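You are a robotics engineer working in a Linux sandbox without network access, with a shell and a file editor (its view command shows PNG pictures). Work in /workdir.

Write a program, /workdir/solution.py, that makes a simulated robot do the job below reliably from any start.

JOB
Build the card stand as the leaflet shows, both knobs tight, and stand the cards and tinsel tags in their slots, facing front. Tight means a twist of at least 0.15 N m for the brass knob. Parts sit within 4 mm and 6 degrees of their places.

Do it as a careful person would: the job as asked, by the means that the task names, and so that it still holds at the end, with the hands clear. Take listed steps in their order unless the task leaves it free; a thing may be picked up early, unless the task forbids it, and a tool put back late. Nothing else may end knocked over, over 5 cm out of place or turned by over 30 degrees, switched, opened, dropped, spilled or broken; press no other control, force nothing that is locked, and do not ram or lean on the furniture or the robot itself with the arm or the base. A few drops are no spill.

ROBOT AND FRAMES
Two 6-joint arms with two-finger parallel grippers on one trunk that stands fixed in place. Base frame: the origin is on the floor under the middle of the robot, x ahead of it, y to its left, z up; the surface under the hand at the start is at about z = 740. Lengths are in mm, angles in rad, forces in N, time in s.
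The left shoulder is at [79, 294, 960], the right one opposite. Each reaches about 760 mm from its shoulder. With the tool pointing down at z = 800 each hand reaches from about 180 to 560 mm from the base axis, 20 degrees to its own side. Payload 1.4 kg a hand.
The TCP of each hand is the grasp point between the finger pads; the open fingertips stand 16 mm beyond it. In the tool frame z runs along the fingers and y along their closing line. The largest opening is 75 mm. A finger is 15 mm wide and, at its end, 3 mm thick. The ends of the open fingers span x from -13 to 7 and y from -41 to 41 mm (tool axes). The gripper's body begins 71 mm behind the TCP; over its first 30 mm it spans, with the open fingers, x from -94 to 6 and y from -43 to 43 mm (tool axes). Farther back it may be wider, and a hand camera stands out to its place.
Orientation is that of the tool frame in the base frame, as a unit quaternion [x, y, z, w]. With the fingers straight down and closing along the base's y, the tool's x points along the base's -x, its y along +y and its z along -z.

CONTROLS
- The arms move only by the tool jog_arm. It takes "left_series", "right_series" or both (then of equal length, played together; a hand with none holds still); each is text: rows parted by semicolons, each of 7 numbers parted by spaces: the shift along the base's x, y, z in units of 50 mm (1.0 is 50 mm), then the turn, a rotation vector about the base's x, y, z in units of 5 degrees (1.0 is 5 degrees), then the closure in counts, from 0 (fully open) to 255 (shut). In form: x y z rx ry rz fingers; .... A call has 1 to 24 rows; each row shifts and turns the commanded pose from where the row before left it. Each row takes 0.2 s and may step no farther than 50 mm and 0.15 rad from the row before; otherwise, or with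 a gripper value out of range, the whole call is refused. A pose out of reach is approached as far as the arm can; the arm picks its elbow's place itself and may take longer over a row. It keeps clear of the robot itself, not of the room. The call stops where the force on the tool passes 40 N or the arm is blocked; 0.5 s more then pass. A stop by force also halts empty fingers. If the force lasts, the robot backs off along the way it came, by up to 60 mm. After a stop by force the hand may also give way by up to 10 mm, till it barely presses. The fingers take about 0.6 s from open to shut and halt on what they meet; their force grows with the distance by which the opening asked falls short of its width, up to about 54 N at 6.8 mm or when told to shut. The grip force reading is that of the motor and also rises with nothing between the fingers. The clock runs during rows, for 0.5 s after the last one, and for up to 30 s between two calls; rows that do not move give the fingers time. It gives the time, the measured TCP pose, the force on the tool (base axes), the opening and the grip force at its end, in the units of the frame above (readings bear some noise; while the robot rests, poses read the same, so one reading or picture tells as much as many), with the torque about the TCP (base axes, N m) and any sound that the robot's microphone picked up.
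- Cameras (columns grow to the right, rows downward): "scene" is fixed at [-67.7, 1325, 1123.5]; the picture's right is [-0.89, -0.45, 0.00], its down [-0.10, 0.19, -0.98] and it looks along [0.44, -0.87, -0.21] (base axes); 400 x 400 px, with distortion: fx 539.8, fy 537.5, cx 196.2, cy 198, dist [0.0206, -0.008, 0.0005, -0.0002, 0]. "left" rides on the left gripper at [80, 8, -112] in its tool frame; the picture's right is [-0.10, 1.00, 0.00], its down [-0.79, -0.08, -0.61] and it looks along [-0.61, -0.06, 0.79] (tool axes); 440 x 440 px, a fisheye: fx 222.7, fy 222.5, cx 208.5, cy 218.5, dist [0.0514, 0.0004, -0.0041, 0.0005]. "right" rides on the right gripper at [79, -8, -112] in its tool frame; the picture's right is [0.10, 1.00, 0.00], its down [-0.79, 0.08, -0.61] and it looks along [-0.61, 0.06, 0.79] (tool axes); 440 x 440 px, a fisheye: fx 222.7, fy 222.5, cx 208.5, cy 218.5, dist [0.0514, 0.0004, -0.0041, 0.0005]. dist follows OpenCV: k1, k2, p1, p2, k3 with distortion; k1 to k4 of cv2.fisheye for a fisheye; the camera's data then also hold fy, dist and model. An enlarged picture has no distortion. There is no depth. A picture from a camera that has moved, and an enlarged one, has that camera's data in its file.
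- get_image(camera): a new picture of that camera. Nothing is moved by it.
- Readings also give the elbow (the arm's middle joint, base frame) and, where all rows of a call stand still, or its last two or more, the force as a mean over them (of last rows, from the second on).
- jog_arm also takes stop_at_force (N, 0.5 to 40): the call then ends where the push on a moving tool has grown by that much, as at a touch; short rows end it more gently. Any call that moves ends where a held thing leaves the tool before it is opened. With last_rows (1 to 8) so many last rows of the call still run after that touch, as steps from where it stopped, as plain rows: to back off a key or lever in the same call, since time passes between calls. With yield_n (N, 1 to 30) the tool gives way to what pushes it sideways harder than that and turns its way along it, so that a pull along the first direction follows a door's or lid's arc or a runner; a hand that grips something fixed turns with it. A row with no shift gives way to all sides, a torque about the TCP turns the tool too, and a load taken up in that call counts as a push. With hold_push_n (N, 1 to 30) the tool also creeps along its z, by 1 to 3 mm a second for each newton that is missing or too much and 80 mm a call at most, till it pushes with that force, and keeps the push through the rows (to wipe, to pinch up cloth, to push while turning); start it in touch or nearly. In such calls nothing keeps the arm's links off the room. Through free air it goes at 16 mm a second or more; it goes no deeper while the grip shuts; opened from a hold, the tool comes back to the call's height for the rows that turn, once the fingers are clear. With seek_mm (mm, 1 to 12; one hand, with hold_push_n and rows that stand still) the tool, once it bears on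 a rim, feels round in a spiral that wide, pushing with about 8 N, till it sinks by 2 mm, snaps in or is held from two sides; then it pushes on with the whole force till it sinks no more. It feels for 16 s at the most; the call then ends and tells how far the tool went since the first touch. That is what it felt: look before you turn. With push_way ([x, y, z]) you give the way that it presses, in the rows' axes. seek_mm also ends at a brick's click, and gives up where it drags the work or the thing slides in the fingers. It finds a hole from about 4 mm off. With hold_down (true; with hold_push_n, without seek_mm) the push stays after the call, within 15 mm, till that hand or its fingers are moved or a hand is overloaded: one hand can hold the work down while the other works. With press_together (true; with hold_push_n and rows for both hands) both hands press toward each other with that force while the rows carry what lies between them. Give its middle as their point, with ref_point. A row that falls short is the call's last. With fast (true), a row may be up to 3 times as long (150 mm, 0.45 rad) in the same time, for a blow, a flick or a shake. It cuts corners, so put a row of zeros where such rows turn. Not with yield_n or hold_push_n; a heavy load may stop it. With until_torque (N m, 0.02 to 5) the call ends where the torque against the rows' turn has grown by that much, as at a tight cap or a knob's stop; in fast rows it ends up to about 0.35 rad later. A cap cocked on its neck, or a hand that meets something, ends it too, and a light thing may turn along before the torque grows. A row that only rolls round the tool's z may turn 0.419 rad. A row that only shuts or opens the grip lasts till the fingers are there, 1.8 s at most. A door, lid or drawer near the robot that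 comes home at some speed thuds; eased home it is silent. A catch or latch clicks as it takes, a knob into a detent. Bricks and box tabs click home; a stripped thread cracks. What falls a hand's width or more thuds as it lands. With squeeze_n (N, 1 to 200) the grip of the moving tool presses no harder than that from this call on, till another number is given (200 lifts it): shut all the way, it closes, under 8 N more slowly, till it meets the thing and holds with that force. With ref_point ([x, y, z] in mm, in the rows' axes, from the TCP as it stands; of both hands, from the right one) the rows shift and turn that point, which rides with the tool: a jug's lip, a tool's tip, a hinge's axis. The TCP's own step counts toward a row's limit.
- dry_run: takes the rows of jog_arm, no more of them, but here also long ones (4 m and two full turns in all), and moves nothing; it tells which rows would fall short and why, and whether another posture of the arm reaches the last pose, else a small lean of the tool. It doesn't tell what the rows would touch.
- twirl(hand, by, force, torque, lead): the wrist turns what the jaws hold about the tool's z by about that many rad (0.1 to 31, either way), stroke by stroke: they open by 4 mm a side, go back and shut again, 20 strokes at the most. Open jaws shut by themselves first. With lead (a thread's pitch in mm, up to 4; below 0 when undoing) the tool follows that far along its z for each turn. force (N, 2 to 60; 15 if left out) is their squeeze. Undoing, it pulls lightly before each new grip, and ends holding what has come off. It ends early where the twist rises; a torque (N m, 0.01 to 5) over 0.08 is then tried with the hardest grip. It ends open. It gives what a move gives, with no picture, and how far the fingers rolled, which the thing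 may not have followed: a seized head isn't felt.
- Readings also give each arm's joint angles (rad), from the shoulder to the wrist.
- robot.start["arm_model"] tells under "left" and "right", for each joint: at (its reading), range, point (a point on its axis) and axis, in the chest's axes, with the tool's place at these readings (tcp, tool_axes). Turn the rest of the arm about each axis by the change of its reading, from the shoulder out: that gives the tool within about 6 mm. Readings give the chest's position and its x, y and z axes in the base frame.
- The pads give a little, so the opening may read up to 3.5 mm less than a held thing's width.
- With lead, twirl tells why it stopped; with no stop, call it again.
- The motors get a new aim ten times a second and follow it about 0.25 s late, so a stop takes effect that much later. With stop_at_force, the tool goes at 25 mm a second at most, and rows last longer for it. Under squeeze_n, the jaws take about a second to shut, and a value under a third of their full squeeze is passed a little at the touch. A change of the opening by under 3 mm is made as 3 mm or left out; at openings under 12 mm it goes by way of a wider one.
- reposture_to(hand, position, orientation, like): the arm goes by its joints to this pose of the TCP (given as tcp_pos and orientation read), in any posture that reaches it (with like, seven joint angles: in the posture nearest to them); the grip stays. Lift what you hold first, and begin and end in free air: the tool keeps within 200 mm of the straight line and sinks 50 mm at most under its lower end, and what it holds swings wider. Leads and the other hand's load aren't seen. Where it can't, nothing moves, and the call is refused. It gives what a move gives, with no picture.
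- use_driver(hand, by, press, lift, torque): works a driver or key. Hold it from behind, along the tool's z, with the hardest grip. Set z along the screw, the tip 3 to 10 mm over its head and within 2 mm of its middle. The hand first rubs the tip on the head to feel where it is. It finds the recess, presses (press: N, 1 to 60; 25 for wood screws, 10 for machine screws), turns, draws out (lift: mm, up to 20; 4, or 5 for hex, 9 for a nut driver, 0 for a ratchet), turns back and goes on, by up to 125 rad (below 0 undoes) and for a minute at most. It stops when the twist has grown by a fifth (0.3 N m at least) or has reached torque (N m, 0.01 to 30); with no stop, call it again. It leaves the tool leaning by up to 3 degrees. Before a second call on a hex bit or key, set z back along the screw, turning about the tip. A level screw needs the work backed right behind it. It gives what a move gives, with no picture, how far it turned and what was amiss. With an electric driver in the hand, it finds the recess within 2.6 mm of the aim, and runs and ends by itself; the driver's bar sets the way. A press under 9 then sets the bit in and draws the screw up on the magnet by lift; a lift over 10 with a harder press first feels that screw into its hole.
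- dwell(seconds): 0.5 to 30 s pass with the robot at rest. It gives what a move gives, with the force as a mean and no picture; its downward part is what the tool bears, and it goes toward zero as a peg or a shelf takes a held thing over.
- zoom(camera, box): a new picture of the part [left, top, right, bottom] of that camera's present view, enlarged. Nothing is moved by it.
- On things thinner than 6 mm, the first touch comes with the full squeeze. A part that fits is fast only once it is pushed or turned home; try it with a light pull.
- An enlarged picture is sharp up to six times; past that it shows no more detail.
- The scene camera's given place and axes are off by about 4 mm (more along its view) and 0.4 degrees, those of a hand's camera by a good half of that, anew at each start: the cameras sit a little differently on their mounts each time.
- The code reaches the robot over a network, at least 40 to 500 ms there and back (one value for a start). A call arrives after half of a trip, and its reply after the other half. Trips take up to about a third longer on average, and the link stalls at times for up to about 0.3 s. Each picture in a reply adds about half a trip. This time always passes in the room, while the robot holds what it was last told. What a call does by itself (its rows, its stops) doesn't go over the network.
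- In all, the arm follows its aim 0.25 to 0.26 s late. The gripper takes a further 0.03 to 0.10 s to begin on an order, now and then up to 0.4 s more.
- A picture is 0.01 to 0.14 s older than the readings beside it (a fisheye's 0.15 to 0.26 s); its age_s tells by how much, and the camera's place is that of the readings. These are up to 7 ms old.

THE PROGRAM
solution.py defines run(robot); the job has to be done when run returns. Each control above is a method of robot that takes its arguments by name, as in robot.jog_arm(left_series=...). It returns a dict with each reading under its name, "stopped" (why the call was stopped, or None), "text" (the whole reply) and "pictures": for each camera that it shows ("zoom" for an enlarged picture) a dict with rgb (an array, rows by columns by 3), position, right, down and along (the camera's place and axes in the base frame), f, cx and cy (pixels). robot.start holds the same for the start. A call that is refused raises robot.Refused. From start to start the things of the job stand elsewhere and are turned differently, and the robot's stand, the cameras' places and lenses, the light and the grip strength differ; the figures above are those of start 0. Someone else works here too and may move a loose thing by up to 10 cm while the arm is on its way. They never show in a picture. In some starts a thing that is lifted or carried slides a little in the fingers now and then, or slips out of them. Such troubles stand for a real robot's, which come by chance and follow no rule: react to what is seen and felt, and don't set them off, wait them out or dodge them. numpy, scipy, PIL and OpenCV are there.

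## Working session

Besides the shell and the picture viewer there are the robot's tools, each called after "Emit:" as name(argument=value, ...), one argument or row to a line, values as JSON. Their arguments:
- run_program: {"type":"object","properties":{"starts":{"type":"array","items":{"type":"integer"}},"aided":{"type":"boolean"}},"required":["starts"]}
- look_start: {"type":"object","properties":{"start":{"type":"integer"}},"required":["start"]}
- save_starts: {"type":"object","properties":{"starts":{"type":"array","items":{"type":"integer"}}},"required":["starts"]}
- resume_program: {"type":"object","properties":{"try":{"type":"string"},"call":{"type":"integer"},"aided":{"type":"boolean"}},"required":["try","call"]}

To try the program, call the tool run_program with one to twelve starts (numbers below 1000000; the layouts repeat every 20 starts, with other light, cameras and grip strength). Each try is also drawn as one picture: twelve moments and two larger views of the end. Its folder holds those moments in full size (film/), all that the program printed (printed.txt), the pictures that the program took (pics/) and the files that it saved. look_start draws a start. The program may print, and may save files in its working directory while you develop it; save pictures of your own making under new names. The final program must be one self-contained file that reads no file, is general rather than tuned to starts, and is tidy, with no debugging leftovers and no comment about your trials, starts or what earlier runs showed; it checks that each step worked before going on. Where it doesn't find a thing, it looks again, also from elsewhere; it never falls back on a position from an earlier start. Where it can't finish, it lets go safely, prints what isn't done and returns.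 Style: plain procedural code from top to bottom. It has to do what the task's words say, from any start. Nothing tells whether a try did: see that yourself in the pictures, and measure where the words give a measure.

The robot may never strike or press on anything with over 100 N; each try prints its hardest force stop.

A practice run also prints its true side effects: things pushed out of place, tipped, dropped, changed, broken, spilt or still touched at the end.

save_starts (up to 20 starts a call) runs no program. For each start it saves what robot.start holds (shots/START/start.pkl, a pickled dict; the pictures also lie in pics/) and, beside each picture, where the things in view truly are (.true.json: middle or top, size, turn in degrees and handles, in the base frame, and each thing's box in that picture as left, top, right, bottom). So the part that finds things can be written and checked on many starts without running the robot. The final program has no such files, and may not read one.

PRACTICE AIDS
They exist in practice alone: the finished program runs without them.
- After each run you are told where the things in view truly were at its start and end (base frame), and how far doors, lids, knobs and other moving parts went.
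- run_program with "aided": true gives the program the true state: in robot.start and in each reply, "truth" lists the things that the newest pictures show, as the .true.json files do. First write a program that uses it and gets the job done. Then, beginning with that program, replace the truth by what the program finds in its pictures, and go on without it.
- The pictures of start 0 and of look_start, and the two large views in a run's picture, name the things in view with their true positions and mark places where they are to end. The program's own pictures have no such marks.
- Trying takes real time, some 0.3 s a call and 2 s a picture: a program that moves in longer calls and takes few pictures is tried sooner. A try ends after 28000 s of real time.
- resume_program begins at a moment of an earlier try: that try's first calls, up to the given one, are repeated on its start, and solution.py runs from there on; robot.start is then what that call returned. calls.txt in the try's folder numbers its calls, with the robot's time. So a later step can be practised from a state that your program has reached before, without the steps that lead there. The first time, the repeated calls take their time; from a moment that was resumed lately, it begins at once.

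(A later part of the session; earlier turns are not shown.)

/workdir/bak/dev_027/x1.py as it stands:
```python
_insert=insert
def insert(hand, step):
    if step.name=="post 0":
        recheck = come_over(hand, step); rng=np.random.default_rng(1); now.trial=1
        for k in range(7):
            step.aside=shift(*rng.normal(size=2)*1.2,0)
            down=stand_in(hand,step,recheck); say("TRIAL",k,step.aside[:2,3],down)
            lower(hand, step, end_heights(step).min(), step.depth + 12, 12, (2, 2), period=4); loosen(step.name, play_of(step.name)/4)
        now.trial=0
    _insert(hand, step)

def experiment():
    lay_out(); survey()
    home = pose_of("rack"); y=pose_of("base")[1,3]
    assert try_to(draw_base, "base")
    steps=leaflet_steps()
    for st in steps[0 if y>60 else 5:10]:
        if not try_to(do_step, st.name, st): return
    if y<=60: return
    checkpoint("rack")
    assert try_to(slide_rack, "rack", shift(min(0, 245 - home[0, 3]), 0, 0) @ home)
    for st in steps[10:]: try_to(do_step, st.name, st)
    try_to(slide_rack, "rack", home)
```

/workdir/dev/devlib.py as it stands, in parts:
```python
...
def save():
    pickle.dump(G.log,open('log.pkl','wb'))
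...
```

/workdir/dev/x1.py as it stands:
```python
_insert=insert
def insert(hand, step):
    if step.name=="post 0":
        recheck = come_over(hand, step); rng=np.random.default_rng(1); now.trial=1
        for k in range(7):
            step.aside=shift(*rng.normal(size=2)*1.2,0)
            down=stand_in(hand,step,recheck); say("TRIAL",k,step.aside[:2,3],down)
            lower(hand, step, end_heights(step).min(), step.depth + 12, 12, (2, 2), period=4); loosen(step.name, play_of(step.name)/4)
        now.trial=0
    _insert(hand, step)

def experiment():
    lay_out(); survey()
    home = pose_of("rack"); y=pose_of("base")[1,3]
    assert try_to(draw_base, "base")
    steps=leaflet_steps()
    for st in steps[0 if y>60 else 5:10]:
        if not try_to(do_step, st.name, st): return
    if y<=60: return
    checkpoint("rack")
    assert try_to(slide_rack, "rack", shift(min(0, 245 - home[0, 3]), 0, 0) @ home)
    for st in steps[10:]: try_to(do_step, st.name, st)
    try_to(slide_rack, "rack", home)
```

Emit:
run_program(
  starts=[2,5],
  aided=true,
)

```text
start 2: the program ran to its end; ended at 1383 s after 619 calls; force stops 0; side effects: share post0 is still touched; picture: runs/027_start2/film.png
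truly, at the start (base frame, mm): stand base middle [552.0, -75.0, 768.0], turned -93.0 degrees; stepped side middle [393.0, -438.0, 804.0], turned -90.0 degrees; stepped side middle [473.0, -438.0, 804.0], turned -90.0 degrees; red rail middle [520.0, 253.0, 770.0], turned 11.0 degrees; green rail middle [492.0, 442.0, 759.0], turned 159.0 degrees; blue rail middle [530.0, 202.0, 770.0], turned 11.0 degrees; post middle [357.0, 4.0, 753.0], turned 95.0 degrees; post middle [401.0, 8.0, 753.0], turned 95.0 degrees; top bar middle [510.0, 304.0, 767.0], turned 11.0 degrees; tinsel tag middle [414.0, -315.0, 795.0], turned -90.0 degrees; tinsel tag middle [456.0, -315.0, 795.0], turned -90.0 degrees; tinsel tag middle [542.0, -315.0, 795.0], turned -90.0 degrees; tinsel tag middle [628.0, -315.0, 795.0], turned -90.0 degrees; tinsel tag middle [370.0, -315.0, 795.0], turned -90.0 degrees; tinsel tag middle [500.0, -315.0, 795.0], turned -90.0 degrees; tinsel tag middle [585.0, -315.0, 795.0], turned -90.0 degrees
truly, at the end (base frame, mm): stand base middle [496.0, -72.0, 768.0], turned -91.0 degrees; stepped side middle [393.0, -438.0, 804.0], turned -90.0 degrees; stepped side middle [473.0, -438.0, 804.0], turned -90.0 degrees; red rail middle [520.0, 253.0, 770.0], turned 11.0 degrees; green rail middle [492.0, 442.0, 759.0], turned 159.0 degrees; blue rail middle [530.0, 202.0, 770.0], turned 11.0 degrees; post middle [563.0, 77.0, 907.0], turned -92.0 degrees; post middle [376.0, 7.0, 753.0], turned 125.0 degrees; top bar middle [510.0, 304.0, 767.0], turned 11.0 degrees; tinsel tag middle [414.0, -315.0, 795.0], turned -90.0 degrees; tinsel tag middle [456.0, -315.0, 795.0], turned -90.0 degrees; tinsel tag middle [542.0, -315.0, 795.0], turned -90.0 degrees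; tinsel tag middle [628.0, -315.0, 795.0], turned -90.0 degrees; tinsel tag middle [370.0, -315.0, 795.0], turned -90.0 degrees; tinsel tag middle [500.0, -315.0, 795.0], turned -90.0 degrees; tinsel tag middle [585.0, -315.0, 795.0], turned -90.0 degrees
post 0: the post 0 does not go in
post 0: the post 0 does not go in
post 0: the post 0 does not go in
post 0: the post 0 does not go in

start 5: the program ran to its end; ended at 2726 s after 1063 calls; force stops 0; side effects: none; picture: runs/027_start5/film.png
truly, at the start (base frame, mm): stand base middle [424.0, 97.0, 768.0], turned -89.0 degrees; stepped side middle [232.0, -286.0, 804.0], turned -91.0 degrees; stepped side middle [312.0, -288.0, 804.0], turned -91.0 degrees; red rail middle [364.0, 405.0, 770.0], turned 2.0 degrees; green rail middle [360.0, 509.0, 770.0], turned 2.0 degrees; blue rail middle [366.0, 353.0, 770.0], turned 2.0 degrees; post middle [233.0, 131.0, 753.0], turned 84.0 degrees; post middle [277.0, 126.0, 753.0], turned 84.0 degrees; top bar middle [362.0, 457.0, 767.0], turned 2.0 degrees; tinsel tag middle [254.0, -164.0, 795.0], turned -91.0 degrees; tinsel tag middle [297.0, -164.0, 795.0], turned -91.0 degrees; tinsel tag middle [383.0, -166.0, 795.0], turned -91.0 degrees; tinsel tag middle [469.0, -167.0, 795.0], turned -91.0 degrees; tinsel tag middle [211.0, -163.0, 795.0], turned -91.0 degrees; tinsel tag middle [340.0, -165.0, 795.0], turned -91.0 degrees; tinsel tag middle [426.0, -166.0, 795.0], turned -91.0 degrees
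truly, at the end (base frame, mm): stand base middle [423.0, 97.0, 768.0], turned -89.0 degrees; stepped side middle [403.0, 214.0, 806.0], turned 1.0 degrees; stepped side middle [406.0, -22.0, 806.0], turned 1.0 degrees; red rail middle [365.0, 95.0, 787.0], turned -89.0 degrees; green rail middle [405.0, 96.0, 825.0], turned -89.0 degrees; blue rail middle [445.0, 97.0, 863.0], turned -89.0 degrees; post middle [487.0, 245.0, 865.0], turned -89.0 degrees; post middle [491.0, -50.0, 865.0], turned -91.0 degrees; top bar middle [489.0, 98.0, 946.0], turned -89.0 degrees; tinsel tag middle [357.0, 213.0, 835.0], turned -89.0 degrees; tinsel tag middle [358.0, 135.0, 835.0], turned -89.0 degrees; tinsel tag middle [359.0, 56.0, 835.0], turned -89.0 degrees; tinsel tag middle [360.0, -24.0, 835.0], turned -89.0 degrees; tinsel tag middle [398.0, 176.0, 873.0], turned -89.0 degrees; tinsel tag middle [399.0, 96.0, 873.0], turned -89.0 degrees; tinsel tag middle [399.0, 17.0, 873.0], turned -89.0 degrees
yellow card: the yellow card is not where it was
yellow card: no grip on the yellow card
yellow card: no grip on the yellow card
yellow card: no grip on the yellow card
tag 0: the tag 0 does not sit right
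tag 3: the tag 3 does not sit right
tag 5: the tag 5 does not sit right
tag 1: the tag 1 does not go in
tag 2: the tag 2 does not sit right
```

```bash
cd /workdir/dev; cp -r /workdir/dev /workdir/bak/dev_027; ls ../runs/027_start5/film | tail -4; python3 -c "
from PIL import Image
im=Image.open('/workdir/runs/027_start5/film.png'); print(im.size); w,h=im.size; im.crop((0,h-w//2,w,h)).resize((1000,500)).save('/workdir/pics/a.png')"; f=../runs/027_start5/say.txt; grep TRIAL $f | tr '\n' ' '; grep TRIAL ../runs/027_start2/say.txt | tr '\n' ' '; echo; grep "== do_step\|== rack" $f | awk '{printf "%s:%s%s ", $1,$4,$5}'; tail -1 $f
```

```text
08_1487s.png
09_1833s.png
10_2507s.png
11_2726s.png
(1280, 1000)
 186 TRIAL 0 [0.4 1. ] True  196 TRIAL 1 [ 0.4 -1.6] True  204 TRIAL 2 [1.1 0.5] False  213 TRIAL 3 [-0.6  0.7] False  221 TRIAL 4 [0.4 0.4] True  231 TRIAL 5 [0.  0.7] False  240 TRIAL 6 [-0.9 -0.2] False   58 TRIAL 0 [0.4 1. ] False   68 TRIAL 1 [ 0.4 -1.6] False   77 TRIAL 2 [1.1 0.5] True   86 TRIAL 3 [-0.6  0.7] False   94 TRIAL 4 [0.4 0.4] False  105 TRIAL 5 [0.  0.7] False  116 TRIAL 6 [-0.9 -0.2] False  200 TRIAL 0 [0.4 1. ] False  209 TRIAL 1 [ 0.4 -1.6] False  218 TRIAL 2 [1.1 0.5] False  229 TRIAL 3 [-0.6  0.7] False  237 TRIAL 4 [0.4 0.4] False  246 TRIAL 5 [0.  0.7] False  255 TRIAL 6 [-0.9 -0.2] False  339 TRIAL 0 [0.4 1. ] False  347 TRIAL 1 [ 0.4 -1.6] False  357 TRIAL 2 [1.1 0.5] False  367 TRIAL 3 [-0.6  0.7] False  375 TRIAL 4 [0.4 0.4] False  384 TRIAL 5 [0.  0.7] False  394 TRIAL 6 [-0.9 -0.2] False  491 TRIAL 0 [0.4 1. ] False  501 TRIAL 1 [ 0.4 -1.6] False  510 TRIAL 2 [1.1 0.5] True  519 TRIAL 3 [-0.6  0.7] False  530 TRIAL 4 [0.4 0.4] False  539 TRIAL 5 [0.  0.7] False  549 TRIAL 6 [-0.9 -0.2] False 
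8:side0 41:side1 66:redrail 93:greenrail 119:bluerail 153:post0 264:post1 304:bart=764 333:knob0 456:knob1 633:t=1684real=2467 633:wintercard 680:navycard 718:yellowcard 724:yellowcard 733:yellowcard 737:yellowcard 738:tag0 772:tag0 772:tag3 809:tag3 809:tag5 847:tag5 847:tag1 904:tag1 922:tag2 981:tag2 1007:tag4 1039:tag6 1063 == end t=2725 real=3969 pics=287 cpu=154
```

View /workdir/pics/a.png

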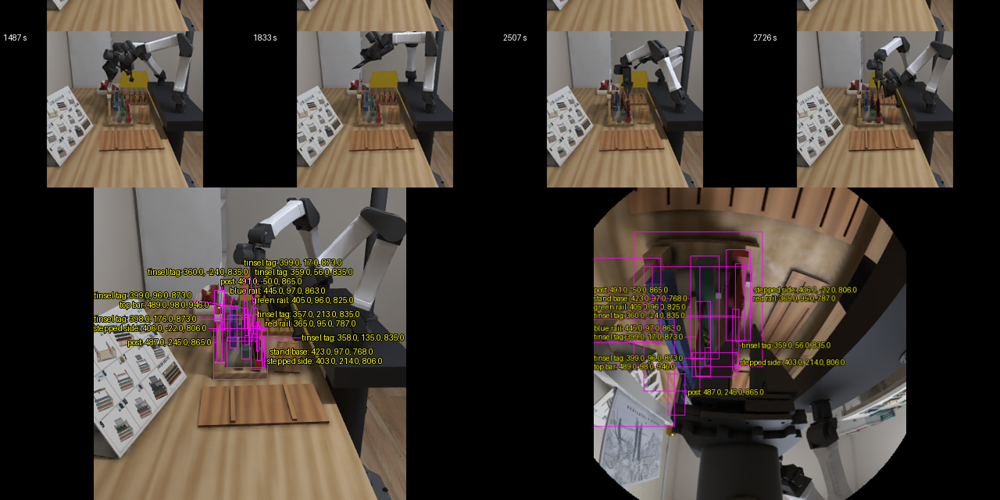

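```bash
cd /workdir/dev && wc -l p*.py x1.py harness.py && cat p8_job.py
```

```text
   154 p1_math.py
   306 p2_vision.py
    98 p3_models.py
   178 p4_world.py
   273 p5_motion.py
   289 p6_look.py
   268 p7_grips.py
   490 p8_job.py
     8 p9_run.py
    23 x1.py
   103 harness.py
  2190 total


# ---------------------------------------------------------------- taking hold and letting go

def look(camera, names, points):
    """Measures these things in one picture. Gives their fits."""
    pic = take_picture(camera, points)
    return [measure(camera, pic, name) for name in names]


def pinch(hand, goal, back, width, within=2):
    """Brings the open hand, which stands off from a pose, to that pose and shuts it on something so wide.
    Gives how far from the pose it was."""
    settle(hand, goal @ back, PAD, goal[:3, 2], (6,) * 3, 2)
    settle(hand, goal, PAD, goal[:3, 2], (within,) * 3, 3, straight(hand, goal, goal @ back))
    off = pose_step(inv(goal) @ pose_of(hand))
    if np.linalg.norm(off[:3]) > 6:
        raise Trouble("the %s hand does not get to its grip" % hand)
    set_opening(hand, 0)
    if not width - 4.5 < now.reply[hand + "_width"] < width + 4:
        raise Trouble("the %s hand did not shut on what it should" % hand)
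    return off


def release(hand, opening, back):
    """Takes the strain off the arm, opens the fingers and draws the hand back."""
    send({hand: aims_along(hand, [joints_now(hand)])[-1:]})
    set_opening(hand, opening)
    follow(hand, straight(hand, pose_of(hand) @ back), 0.4)


def close_on(hand, name, grip, askew=0):
    arm, opening = now.arms[hand], now.arms[hand].opening
    try:
        off = pinch(hand, pose_of(name) @ turn_z(askew) @ grip.pose, grip.back, grip.width)
    except Trouble:
        release(hand, opening, grip.back)
        raise
    held = grip.pose @ step_pose(off * (1, 0, 1, 0, 1, 0))
    turn = adjoint(held @ PAD)
    doubt = np.diag(np.linalg.solve(turn, np.linalg.solve(turn, relation(name, hand)[2]).T)) * (2, 0, 2, 0, 2, 0)
    put(name, hand, inv(held), turn @ (spread((1.5, 0.4, 1.5), (0.7, 1.5, 0.7)) + np.diag(doubt)) @ turn.T)
    arm.held, arm.width = name, grip.width


def pick_up(name, places):
    thing = now.things[name]
    if thing.parent is None:
        refind(name)
    pick = choose_pick(name, places)
    hand = pick.hand
    relabel(name, pick.twin)
    now.arms[hand].opening = pick.opening
    travel(hand, joints_for(hand, pick.tool @ pick.grip.back)[0])
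    pic = take_picture(hand, corners_of(name), 30)
    if thing.parent:
        measure(hand, pic, thing.parent, whole=True)
    if not measure(hand, pic, name).good:
        raise Trouble("the %s is not where it was" % name)
    close_on(hand, name, pick.grip, pick.askew)
    follow(hand, straight(hand, shift(0, 0, 35) @ pose_of(hand)), 0.35)
    return hand


def let_go(hand, parent):
    arm, back = now.arms[hand], present_grip(hand).back
    attach(arm.held, parent)
    arm.held = None
    release(hand, arm.width + 12, back)


def hand_over(hand, grip, meeting):
    taker, name = other(hand), now.arms[hand].held
    travel(hand, meeting)
    now.arms[taker].opening = grip.width + 20
    travel(taker, joints_for(taker, pose_of(name) @ grip.pose @ grip.back)[0], alone=True)
    fits = [look(camera, [name], corners_of(name))[0] for camera in (hand, taker)]
    if not any(fit.good for fit in fits):
        raise Trouble("the %s is not seen in the hand" % name)
    back = present_grip(hand).back
    close_on(taker, name, grip)
    now.arms[hand].held = None
    set_opening(hand, now.arms[hand].width + 16)
    follow(hand, straight(hand, pose_of(hand) @ back), 0.4)
    return taker


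# ---------------------------------------------------------------- sliding the base and the rack within reach

def slide(name, grips, width, slack, goals):
    """Takes a thing that stands on the table in these grips ({hand: the tool's pose in it}) and slides it to each goal."""
    back = shift(0, 0, -40)
    for hand, grip in grips.items():
        now.arms[hand].opening = width + slack
        travel(hand, joints_for(hand, pose_of(name) @ grip @ back)[0], alone=len(grips) > 1 and hand == HANDS[1])
        if not measure(hand, take_picture(hand), name, whole=True).good:
            raise Trouble("the %s is not where it was" % name)
    start = pose_of(name)
    try:
        for hand, grip in grips.items():
            pinch(hand, start @ grip, back, width, slack / 5)
        for goal in goals:
            step, push = pose_step(inv(start) @ goal), 3.5 * unit((goal - start)[:3, 3])
            poses = [start @ step_pose(step * part) for part in np.linspace(0, 1, 3 + int(np.linalg.norm(step[:3]) / 6))[1:]]
            lags = {hand: np.zeros(3) for hand in grips}
            for _ in range(4):
                aims = {hand: [] for hand in grips}
                for (hand, grip), T in product(grips.items(), poses):
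                    q = joints_for(hand, T @ grip)[0]
                    aims[hand].append(aim_at(hand, q, give(hand, q, (T @ grip @ PAD)[:3, 3], lags[hand], push)))
                if send(aims):
                    raise Trouble("the %s does not slide" % name)
                short = {hand: ((goal @ grip - pose_of(hand)) @ PAD)[:3, 3] * (1, 1, 0) for hand, grip in grips.items()}
                say("     short", short, now.reply[hand + "_width"])
                if max(map(np.linalg.norm, short.values())) < 5:
                    break
                lags, poses = {hand: lags[hand] + np.clip(short[hand], -20, 20) for hand in grips}, [goal] * 3
            start = goal
    finally:
        for hand in grips:
            release(hand, width + slack, back)
        put(name, None, start, spread((8, 8, 2), (0.3, 0.3, 2)))
    refind(name)


def draw_base():
    """Slides the base toward the robot by its two sockets, so that the hands reach the top bar. The post tray
    in front of it is moved along only where that is needed, and by 3 cm at the most."""
    base = pose_of("base")
    touch = apply(pose_of("post tray"), [(41, -162, 0), (41, 106, 0)])[:, 0] + 85
    x = max(455, min(touch.max() + 16, 480), touch.mean() - 16)
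    if x > base[0, 3] - 12:
        return
    grips = {hand: shift(65, 148 * SIDE[hand], 44) @ tool_pose((0, 0, 0), 0, 45) @ inv(PAD) for hand in HANDS}
    stops = [x - 16, x] if x < touch.max() + 10 else [x]
    slide("base", grips, 32, 26, [shift(stop, base[1, 3], base[2, 3]) for stop in stops])
    if len(stops) > 1:
        refind("post tray")


def slide_rack(goal):
    """Slides the rack by the wall in front of its first slot."""
    if np.linalg.norm((goal - pose_of("rack"))[:2, 3]) > 20:
        slide("rack", {"right": shift(-20, 38, 17) @ tool_pose((0, 0, 0), -90) @ inv(PAD)}, 30, 6, [goal])


# ---------------------------------------------------------------- setting a part into its seat

def glide(hand, step, pivot, poses, sweep, push=(0, 0, 0), twist=0.0, period=6):
    """Leads a pose that rides on the held part through these poses over its seat, pushing (N), while the wrist
    sweeps it to and fro in turning directions (mm across and along) and twists it (N mm)."""
    seat, tool, path, extras = seat_of(step) @ step.aside, inv(now.things[step.name].pose @ pivot), [], []
    for k, pose in enumerate(poses):
        phase, fade = 2 * np.pi * (k + 1) / period, min(1, (len(poses) - 1 - k) / 3)
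        way = np.array([np.sin(phase), np.sin(0.75 * phase), 0]) * (*sweep, 0) * fade
        path.append(joints_for(hand, seat @ pose @ tool)[0])
        extras.append(give(hand, path[-1], (seat @ pose)[:3, 3], seat[:3, :3] @ way, seat[:3, :3] @ push * min(1, (k + 1) / 4),
                           twist * np.sin(0.6 * phase) * fade))
    creep(hand, path, extras)
    say("     glide ", pretty(pose_step(inv(seat_of(step)) @ pose_of(step.name) @ pivot)), np.array(end_heights(step)), now.reply[hand + "_contact_force"])


def ramp(start, end, count):
    """Poses from one (y, z, tilt) to another."""
    return [shift(0, y, z) @ turn_x(tilt) for y, z, tilt in np.linspace(start, end, count + 1)[1:]]


def lower(hand, step, top, bottom, rows, sweep, **options):
    """Lowers the upright part between two heights over its seat. Gives the height of its higher end."""
    glide(hand, step, np.eye(4), ramp((0, top, 0), (0, bottom, 0), rows), sweep, **options)
    return end_heights(step).max()


def end_offsets(step):
    """How far the two ends of a part's foot are from their places."""
    return apply(inv(seat_of(step)) @ pose_of(step.name), ends_of(step.name)) - ends_of(step.name)


def end_heights(step):
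    return end_offsets(step)[:, 2]


def is_seated(step, height=2.8):
    off = off_seat(step)
    say("   seated?", step.name, pretty(off), end_heights(step))
    return np.all(np.abs(end_offsets(step)) < (3.5, 3.5, height)) and np.linalg.norm(off[3:]) < 6 * DEG


def hover(hand, step, pivot, pose, recheck, within):
    """Brings a pose that rides on the held part to rest at a pose over its seat, by the cameras if recheck is given."""
    def goal():
        point = now.things[step.name].pose @ pivot
        return seat_of(step) @ step.aside @ pose @ inv(point), point

    if recheck:
        settle(hand, *goal(), -UP, (4, 4, 3), 2)
        recheck()
    if np.any(np.abs(miss(hand, *goal())[:3]) > within) or np.linalg.norm(miss(hand, *goal())[3:]) > 0.6 * DEG:
        settle(hand, *goal(), -UP, within, 3)


def slot_in(hand, step, recheck):
    """Dips one corner of a flat part into its slot, slides it to the slot's end, and rights the part."""
    half, rim = MODELS[now.things[step.name].kind]["high"][1], step.depth
    end = np.sign(apply(inv(seat_of(step)), arm_chain(hand, joints_now(hand))[1][4])[1])
    corner, tilt, inset, wall = shift(0, end * half, 0), -end * min(4.5, np.degrees(5 / half)), end * (half - 4), end * (half + 1.5)
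    hover(hand, step, corner, shift(0, inset, rim + 4) @ turn_x(tilt), recheck, (1.2, 2, 1.5))
    glide(hand, step, corner, ramp((inset, rim + 3, tilt), (inset, rim - 7.5, tilt), 23), (5, 1))
    if end_heights(step).min() > rim - 2.5:
        return False
    for push, deep in ((0.7, rim - 8.5), (1.5, rim - 9.5)):
        poses = ramp((inset, deep + 1, tilt), (wall, deep, tilt), 6) + ramp((wall, deep, tilt), (wall, deep, 0), 12)
        glide(hand, step, corner, poses, (2.5, 1), (0, end * push, 0), period=4)
        if end_heights(step).max() < rim - 2.5:
            lower(hand, step, deep, -1.5, 8, (2.5, 2), period=4)
            return True
        if end * off_seat(step)[1] > 5:
            break
    return False


def lay_in(hand, step, recheck):
    """Lowers a rail into the notches of the sides, feeling to and fro for them."""
    rim = step.depth
    hover(hand, step, np.eye(4), shift(0, 0, rim + 4), recheck, (1, 0.9, 2.5))
    glide(hand, step, np.eye(4), ramp((0, rim + 3, 0), (0, 10, 0), 6) + ramp((0, 10, 0), (0, 1, 0), 18), (4.5, 1), twist=90)
    return end_heights(step).max() < 7.5 and lower(hand, step, 1, -3, 12, (2.5, 5), period=4) < 3.5


def stand_in(hand, step, recheck):
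    """Dips one corner of a post into its socket, presses it into the socket's corner, and rights the post."""
    rim, tool, room = step.depth, inv(now.things[step.name].pose), fixtures()

    def lean(way, part=1.0):
        return turn_x(-8 * part * way[1]) @ turn_y(8 * part * way[0])

    def room_for(way):
        q, margin = joints_for(hand, seat_of(step) @ shift(0, 0, rim) @ lean(way) @ tool)
        return min(50 * margin, clearance(hand, q, 14, room))

    def height():
        return (inv(seat_of(step)) @ pose_of(step.name) @ corner)[2, 3]

    def poses(start, end, count):
        return [shift(*way * out, z) @ lean(way, part) for out, z, part in np.linspace(start, end, count + 1)[1:]]

    way = max(np.array(list(product((-1, 1), (-1, 1)))), key=room_for)
    corner = shift(*7 * way, 0)
    hover(hand, step, corner, shift(*3.5 * way, rim + 3) @ lean(way), recheck, (1.2, 1.2, 2))
    for top, bottom in ((rim + 2, rim - 4.5), (rim - 4.5, rim - 7.5), (rim - 7.5, rim - 10.5)):
        glide(hand, step, corner, poses((3.5, top, 1), (3.5, bottom, 1), 7), (0, 0))
        touch = height()
        if touch > bottom + 1.8:
            break
    for push in (0.5, 0.9, 1.3):
        glide(hand, step, corner, poses((4, touch - 3, 1), (8.5, touch - 5, 1), 10), (2, 2), (*push * way, 0), period=4)
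        if height() < touch - 2:
            break
    if height() > touch - 2 or np.abs(end_offsets(step).mean(0)[:2]).max() > 4.5:
        return False
    glide(hand, step, corner, poses((8.5, touch - 5, 1), (7.5, touch - 13, 0), 12), (1.5, 1.5), (*0.3 * way, 0), period=4)
    if height() > touch - 8:
        return False
    if not getattr(now, "trial", 0): lower(hand, step, touch - 13, -1.5, 12, (1.5, 1.5), period=4)
    return True


def thread_on(hand, step, recheck):
    """Lowers the bar over both studs. These sway too freely to be felt for."""
    rim = step.depth
    hover(hand, step, np.eye(4), shift(0, 0, rim + 3), recheck, (0.8, 0.8, 2))
    return (lower(hand, step, rim + 2, rim - 5, 8, (0, 0)) < rim - 2 and lower(hand, step, rim - 5, rim - 11, 10, (2, 2)) < rim - 8
            and lower(hand, step, rim - 11, -1.5, 14, (1.5, 1.5), period=4) < 8)


def come_over(hand, step):
    """Brings the held part over its seat and measures both, with the other hand's camera from as many places as it takes.
    Gives a function that measures them again."""
    name, watcher = step.name, other(hand)
    thing, supports = now.things[name], [n for n, _ in step.supports]
    travel(hand, joints_for(hand, seat_of(step) @ shift(0, 0, step.depth + 22) @ inv(thing.pose))[0])
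    half, top = MODELS[thing.kind]["high"][1:]
    wide, near = (apply(seat_of(step), list(product((-15, 15), (-half - 12, half + 12), (-10, step.depth + 25 + up))))
                  for up in (top, min(top, 50)))
    landmarks = ["bar"] + supports if thing.kind == "knob" else supports

    def recheck(points=near):
        fits = np.array([[fit.good for fit in look(camera, landmarks + [name], points)] for camera in (hand, watcher)])
        if not fits[:, -1].any():
            raise Trouble("the %s is not seen" % name)
        if not fits[:, :-1].any():
            raise Trouble("the place for the %s is not seen" % name)

    go_and_view(watcher, [name] + landmarks, wide)
    recheck(wide)
    for _ in range(2):
        say("   doubt", doubt_about([name] + landmarks))
        if doubt_about([name] + landmarks) > 0.8:
            go_and_view(watcher, [name] + landmarks, near)
            look(watcher, landmarks + [name], near)
    say("   doubt", doubt_about([name] + landmarks))
    return recheck


def spiral(k):
    """The k-th of some small shifts that spread evenly round the origin."""
    return turn_z(137.5 * k) @ shift(0.55 * np.sqrt(k), 0, 0) @ turn_z(-137.5 * k)


def insert(hand, step):
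    name, kind = step.name, now.things[step.name].kind
    recheck = come_over(hand, step)
    way_in = lay_in if kind.endswith("rail") else {"post": stand_in, "bar": thread_on}.get(kind, slot_in)
    for attempt in range(7):
        step.aside = spiral(attempt)
        down = way_in(hand, step, recheck if attempt % 2 == 0 else None)
        loosen(name, play_of(name) / 4)
        if down:
            recheck()
            if is_seated(step, step.depth / 2):
                break
        lower(hand, step, end_heights(step).min(), step.depth + 12, 12, (2, 2), period=4)
    else:
        raise Trouble("the %s does not go in" % name)
    let_go(hand, step.supports[0][0] if len(step.supports) == 1 else "base")
    loosen(name, play_of(name))
    inspect(step, other(hand))


def inspect(step, hand):
    """Makes sure by this hand's camera, or else from other places, that a part sits in its seat, and takes that in."""
    name, supports = step.name, [n for n, _ in step.supports]
    tilt = (0.3, 0.3, 2) if now.things[name].kind == "post" else (0.2 if len(supports) > 1 else 1.5, 3, 2)
    for attempt in range(3):
        if attempt:
            go_and_view(hand, [name] + supports, corners_of(name), False)
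        if look(hand, supports + [name], corners_of(name))[-1].good and is_seated(step):
            return correct(relation(name, now.things[name].parent)[1], -off_seat(step), np.linalg.inv(spread((0.7, 0.7, 0.3), tilt)))
        loosen(name, play_of(name))
    raise Trouble("the %s does not sit right" % name)


# ---------------------------------------------------------------- screwing a knob on
# The top bar is too high for a hand that points straight down, so the slanted hand circles round the stud.

def round_stud(step, grip, angle, height):
    """The tool's pose in a grip on a knob that is turned so far and stands so high over its seat."""
    return seat_of(step) @ shift(0, 0, height) @ turn_z(angle) @ grip


def stroke_range(hand, step, grip):
    """The angles between which the hand can circle."""
    room, ends = fixtures([step.name, "bar", step.supports[0][0]]), []
    for way in (5, -5):
        angle = 0
        while abs(angle) < 90:
            q, margin = joints_for(hand, round_stud(step, grip, angle + way, 0))
            if min(margin, joints_for(hand, round_stud(step, grip, angle + way, step.depth))[1]) < 0.1 or clearance(hand, q, 44, room) < 8:
                break
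            angle += way
        ends.append(angle)
    return ends


def circle(hand, step, grip, start, end, height, push=0.0):
    """Takes the hand round the stud, pressing down (N). Gives the twist that it then bears against a clockwise turn (N m)."""
    parts = np.interp(np.linspace(0, 1, 3 + int(abs(end - start) / 8))[1:], (0, 0.1, 0.85, 1), (0, 0.06, 0.92, 1))
    path = [joints_for(hand, round_stud(step, grip, start + part * (end - start), height))[0] for part in parts]
    creep(hand, path, [give(hand, q, seat_of(step)[:3, 3] + 15 * UP, np.zeros(3), -push * UP) for q in path])
    strain = (arm_joints(hand, now.arms[hand].aim)[0] + now.arms[hand].sag - read_joints(hand)) * STIFFNESS / 1000
    T = inv(seat_of(step)) @ pose_of(hand) @ inv(grip)
    say("     circle %.0f" % end, T[:3, 3], "ang %.1f" % heading(T), "j6 %.2f" % strain[5], now.reply[hand + "_wrist_torque"][2], now.reply[hand + "_width"], now.reply["text"].split("sound")[-1][:60] if "sound" in now.reply["text"] else "")
    return now.reply[hand + "_wrist_torque"][2]


def knob_gap(camera, step):
    """How far the knob is seen to stand over the bar, which may be lifted with it."""
    pic = take_picture(camera, apply(seat_of(step), list(product((-25, 25), (-40, 40), (-25, 45)))))
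    fits = [fit_thing(camera, pic, step.name, extra=spread((2, 2, 3), 2)), fit_thing(camera, pic, "bar", extra=spread((2, 2, 3), 0.8))]
    knob, bar = (pose_of(fit.name) @ step_pose(fit.step) for fit in fits)
    say("     gap", (inv(bar) @ knob)[:3, 3] - (0, 0, 20), ["m%.2f w%.1f" % (fit.matched, fit.weight) for fit in fits], fits[1].step[:3])
    return (inv(bar) @ knob)[2, 3] - 20 if all(fit.good for fit in fits) else np.nan


def start_thread(hand, step):
    """Sets the held knob on its stud and turns it, till a light pull shows that the thread has caught."""
    name, rim = step.name, step.depth
    recheck = come_over(hand, step)
    for attempt in range(12):
        step.aside = spiral(attempt)
        hover(hand, step, np.eye(4), shift(0, 0, rim + 3), recheck if attempt % 2 == 0 else None, (0.6, 0.6, 2))
        lower(hand, step, rim + 2, rim - 3.5, 8, (0, 0))
        grip = inv(now.things[name].pose)
        last = stroke_range(hand, step, grip)[1]
        circle(hand, step, grip, 0, last, rim - 2, 2)
        knob_gap(other(hand), step)
        settle(hand, round_stud(step, grip, last, rim + 7), PAD, UP, (3, 3, 2), 2)
        loosen(name, play_of(name) / 8)
        if knob_gap(other(hand), step) < rim + 2:
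            settle(hand, round_stud(step, grip, last, rim - 2), PAD, -UP, (3, 3, 2), 2)
            return grip, last
        follow(hand, straight(hand, shift(0, 0, 10) @ pose_of(hand)), 0.3)
        circle(hand, step, grip, last, 0, rim + 17)
    raise Trouble("the %s does not catch the thread" % name)


def screw_on(hand, step):
    name = step.name
    grip, last = start_thread(hand, step)
    checkpoint("on stud")
    put(name, step.supports[0][0], step.supports[0][1] @ shift(0, 0, step.depth - 2), spread((1, 1, 1.5), 2))
    now.arms[hand].held, angle = None, last
    grip = shift(0, 0, 14.5) @ frame(grip[:3, :3]) @ inv(PAD)
    first, last = stroke_range(hand, step, grip)
    say("range", first, last, grip[:3, 2])
    for stroke in range(50):
        set_opening(hand, 42)
        circle(hand, step, grip, angle, first, 1)
        if stroke % 4 == 0:
            gap = knob_gap(other(hand), step)
            if gap < 12:
                now.things[name].pose[2, 3] = 190 + gap
        goal = round_stud(step, grip, first, 1)
        if np.linalg.norm(miss(hand, goal, PAD)[:3]) > 2.5:
            settle(hand, goal, PAD, -UP, (2, 2, 2), 2)
        set_opening(hand, 0, squeeze_n=15)
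        angle, twist = last, circle(hand, step, grip, first, last, 1, 1.5)
        if twist > 0.2:
            break
    knob_gap(other(hand), step)
    set_opening(hand, 42)
    circle(hand, step, grip, last, 0, 1)
    settle(hand, round_stud(step, grip, 0, 1), PAD, -UP, (2, 2, 2), 2)
    set_opening(hand, 0, squeeze_n=30)
    for angle in range(0, -30, -3):
        if circle(hand, step, grip, angle, angle - 3, 1, 1) > 0.4:
            break
    send({hand: aims_along(hand, [joints_now(hand)])[-1:]})
    set_opening(hand, 44, squeeze_n=200)
    follow(hand, straight(hand, pose_of(hand) @ shift(0, 0, -45)), 0.4)


# ---------------------------------------------------------------- one step of the leaflet

def do_step(step):
    name = step.name
    if holder_of(name) == "base" and is_seated(step):
        return
    places = places_for(step, grips_of(now.things[name].kind))
    hand = now.things[name].parent if now.things[name].parent in HANDS else pick_up(name, places)
    for _ in range(4):
        place, grip, meeting = choose_handover(hand, step, places)
        if place:
            break
        hand = hand_over(hand, grip, meeting)
    else:
        raise Trouble("no way to place the " + name)
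    relabel(name, inv(place.twin))
    (screw_on if now.things[name].kind == "knob" else insert)(hand, step)


def take_stock(name):
    """After a trouble, finds out whether a part is still in the hand, and else where it is."""
    thing = now.things[name]
    hand = thing.parent
    if hand in HANDS:
        loosen(name, play_of(name))
        if now.reply[hand + "_width"] > now.arms[hand].width - 4.5 and look(hand, [name], corners_of(name))[0].good:
            return refind("base")
        attach(name, None)
        now.arms[hand].held = None
        middle = corners_of(name).mean(0)
        put(name, None, shift(middle[0], middle[1], TABLE_Z) @ ways_to_lie(thing.kind)[0], spread(30, 20))
    refind(name)


def try_to(action, name, *arguments):
    """Tells whether an action on a thing worked within a few attempts."""
    for attempt in range(4):
        now.whim = 2.5 * attempt      # a new attempt prefers other grips
        try:
            if attempt:
                now.meetings = {hand: [] for hand in HANDS}
                take_stock(name)
            action(*arguments)
            return True
        except (Trouble, now.robot.Refused) as trouble:
            print("%s: %s" % (name, trouble))
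            say("TROUBLE", name, trouble)
    return False
```

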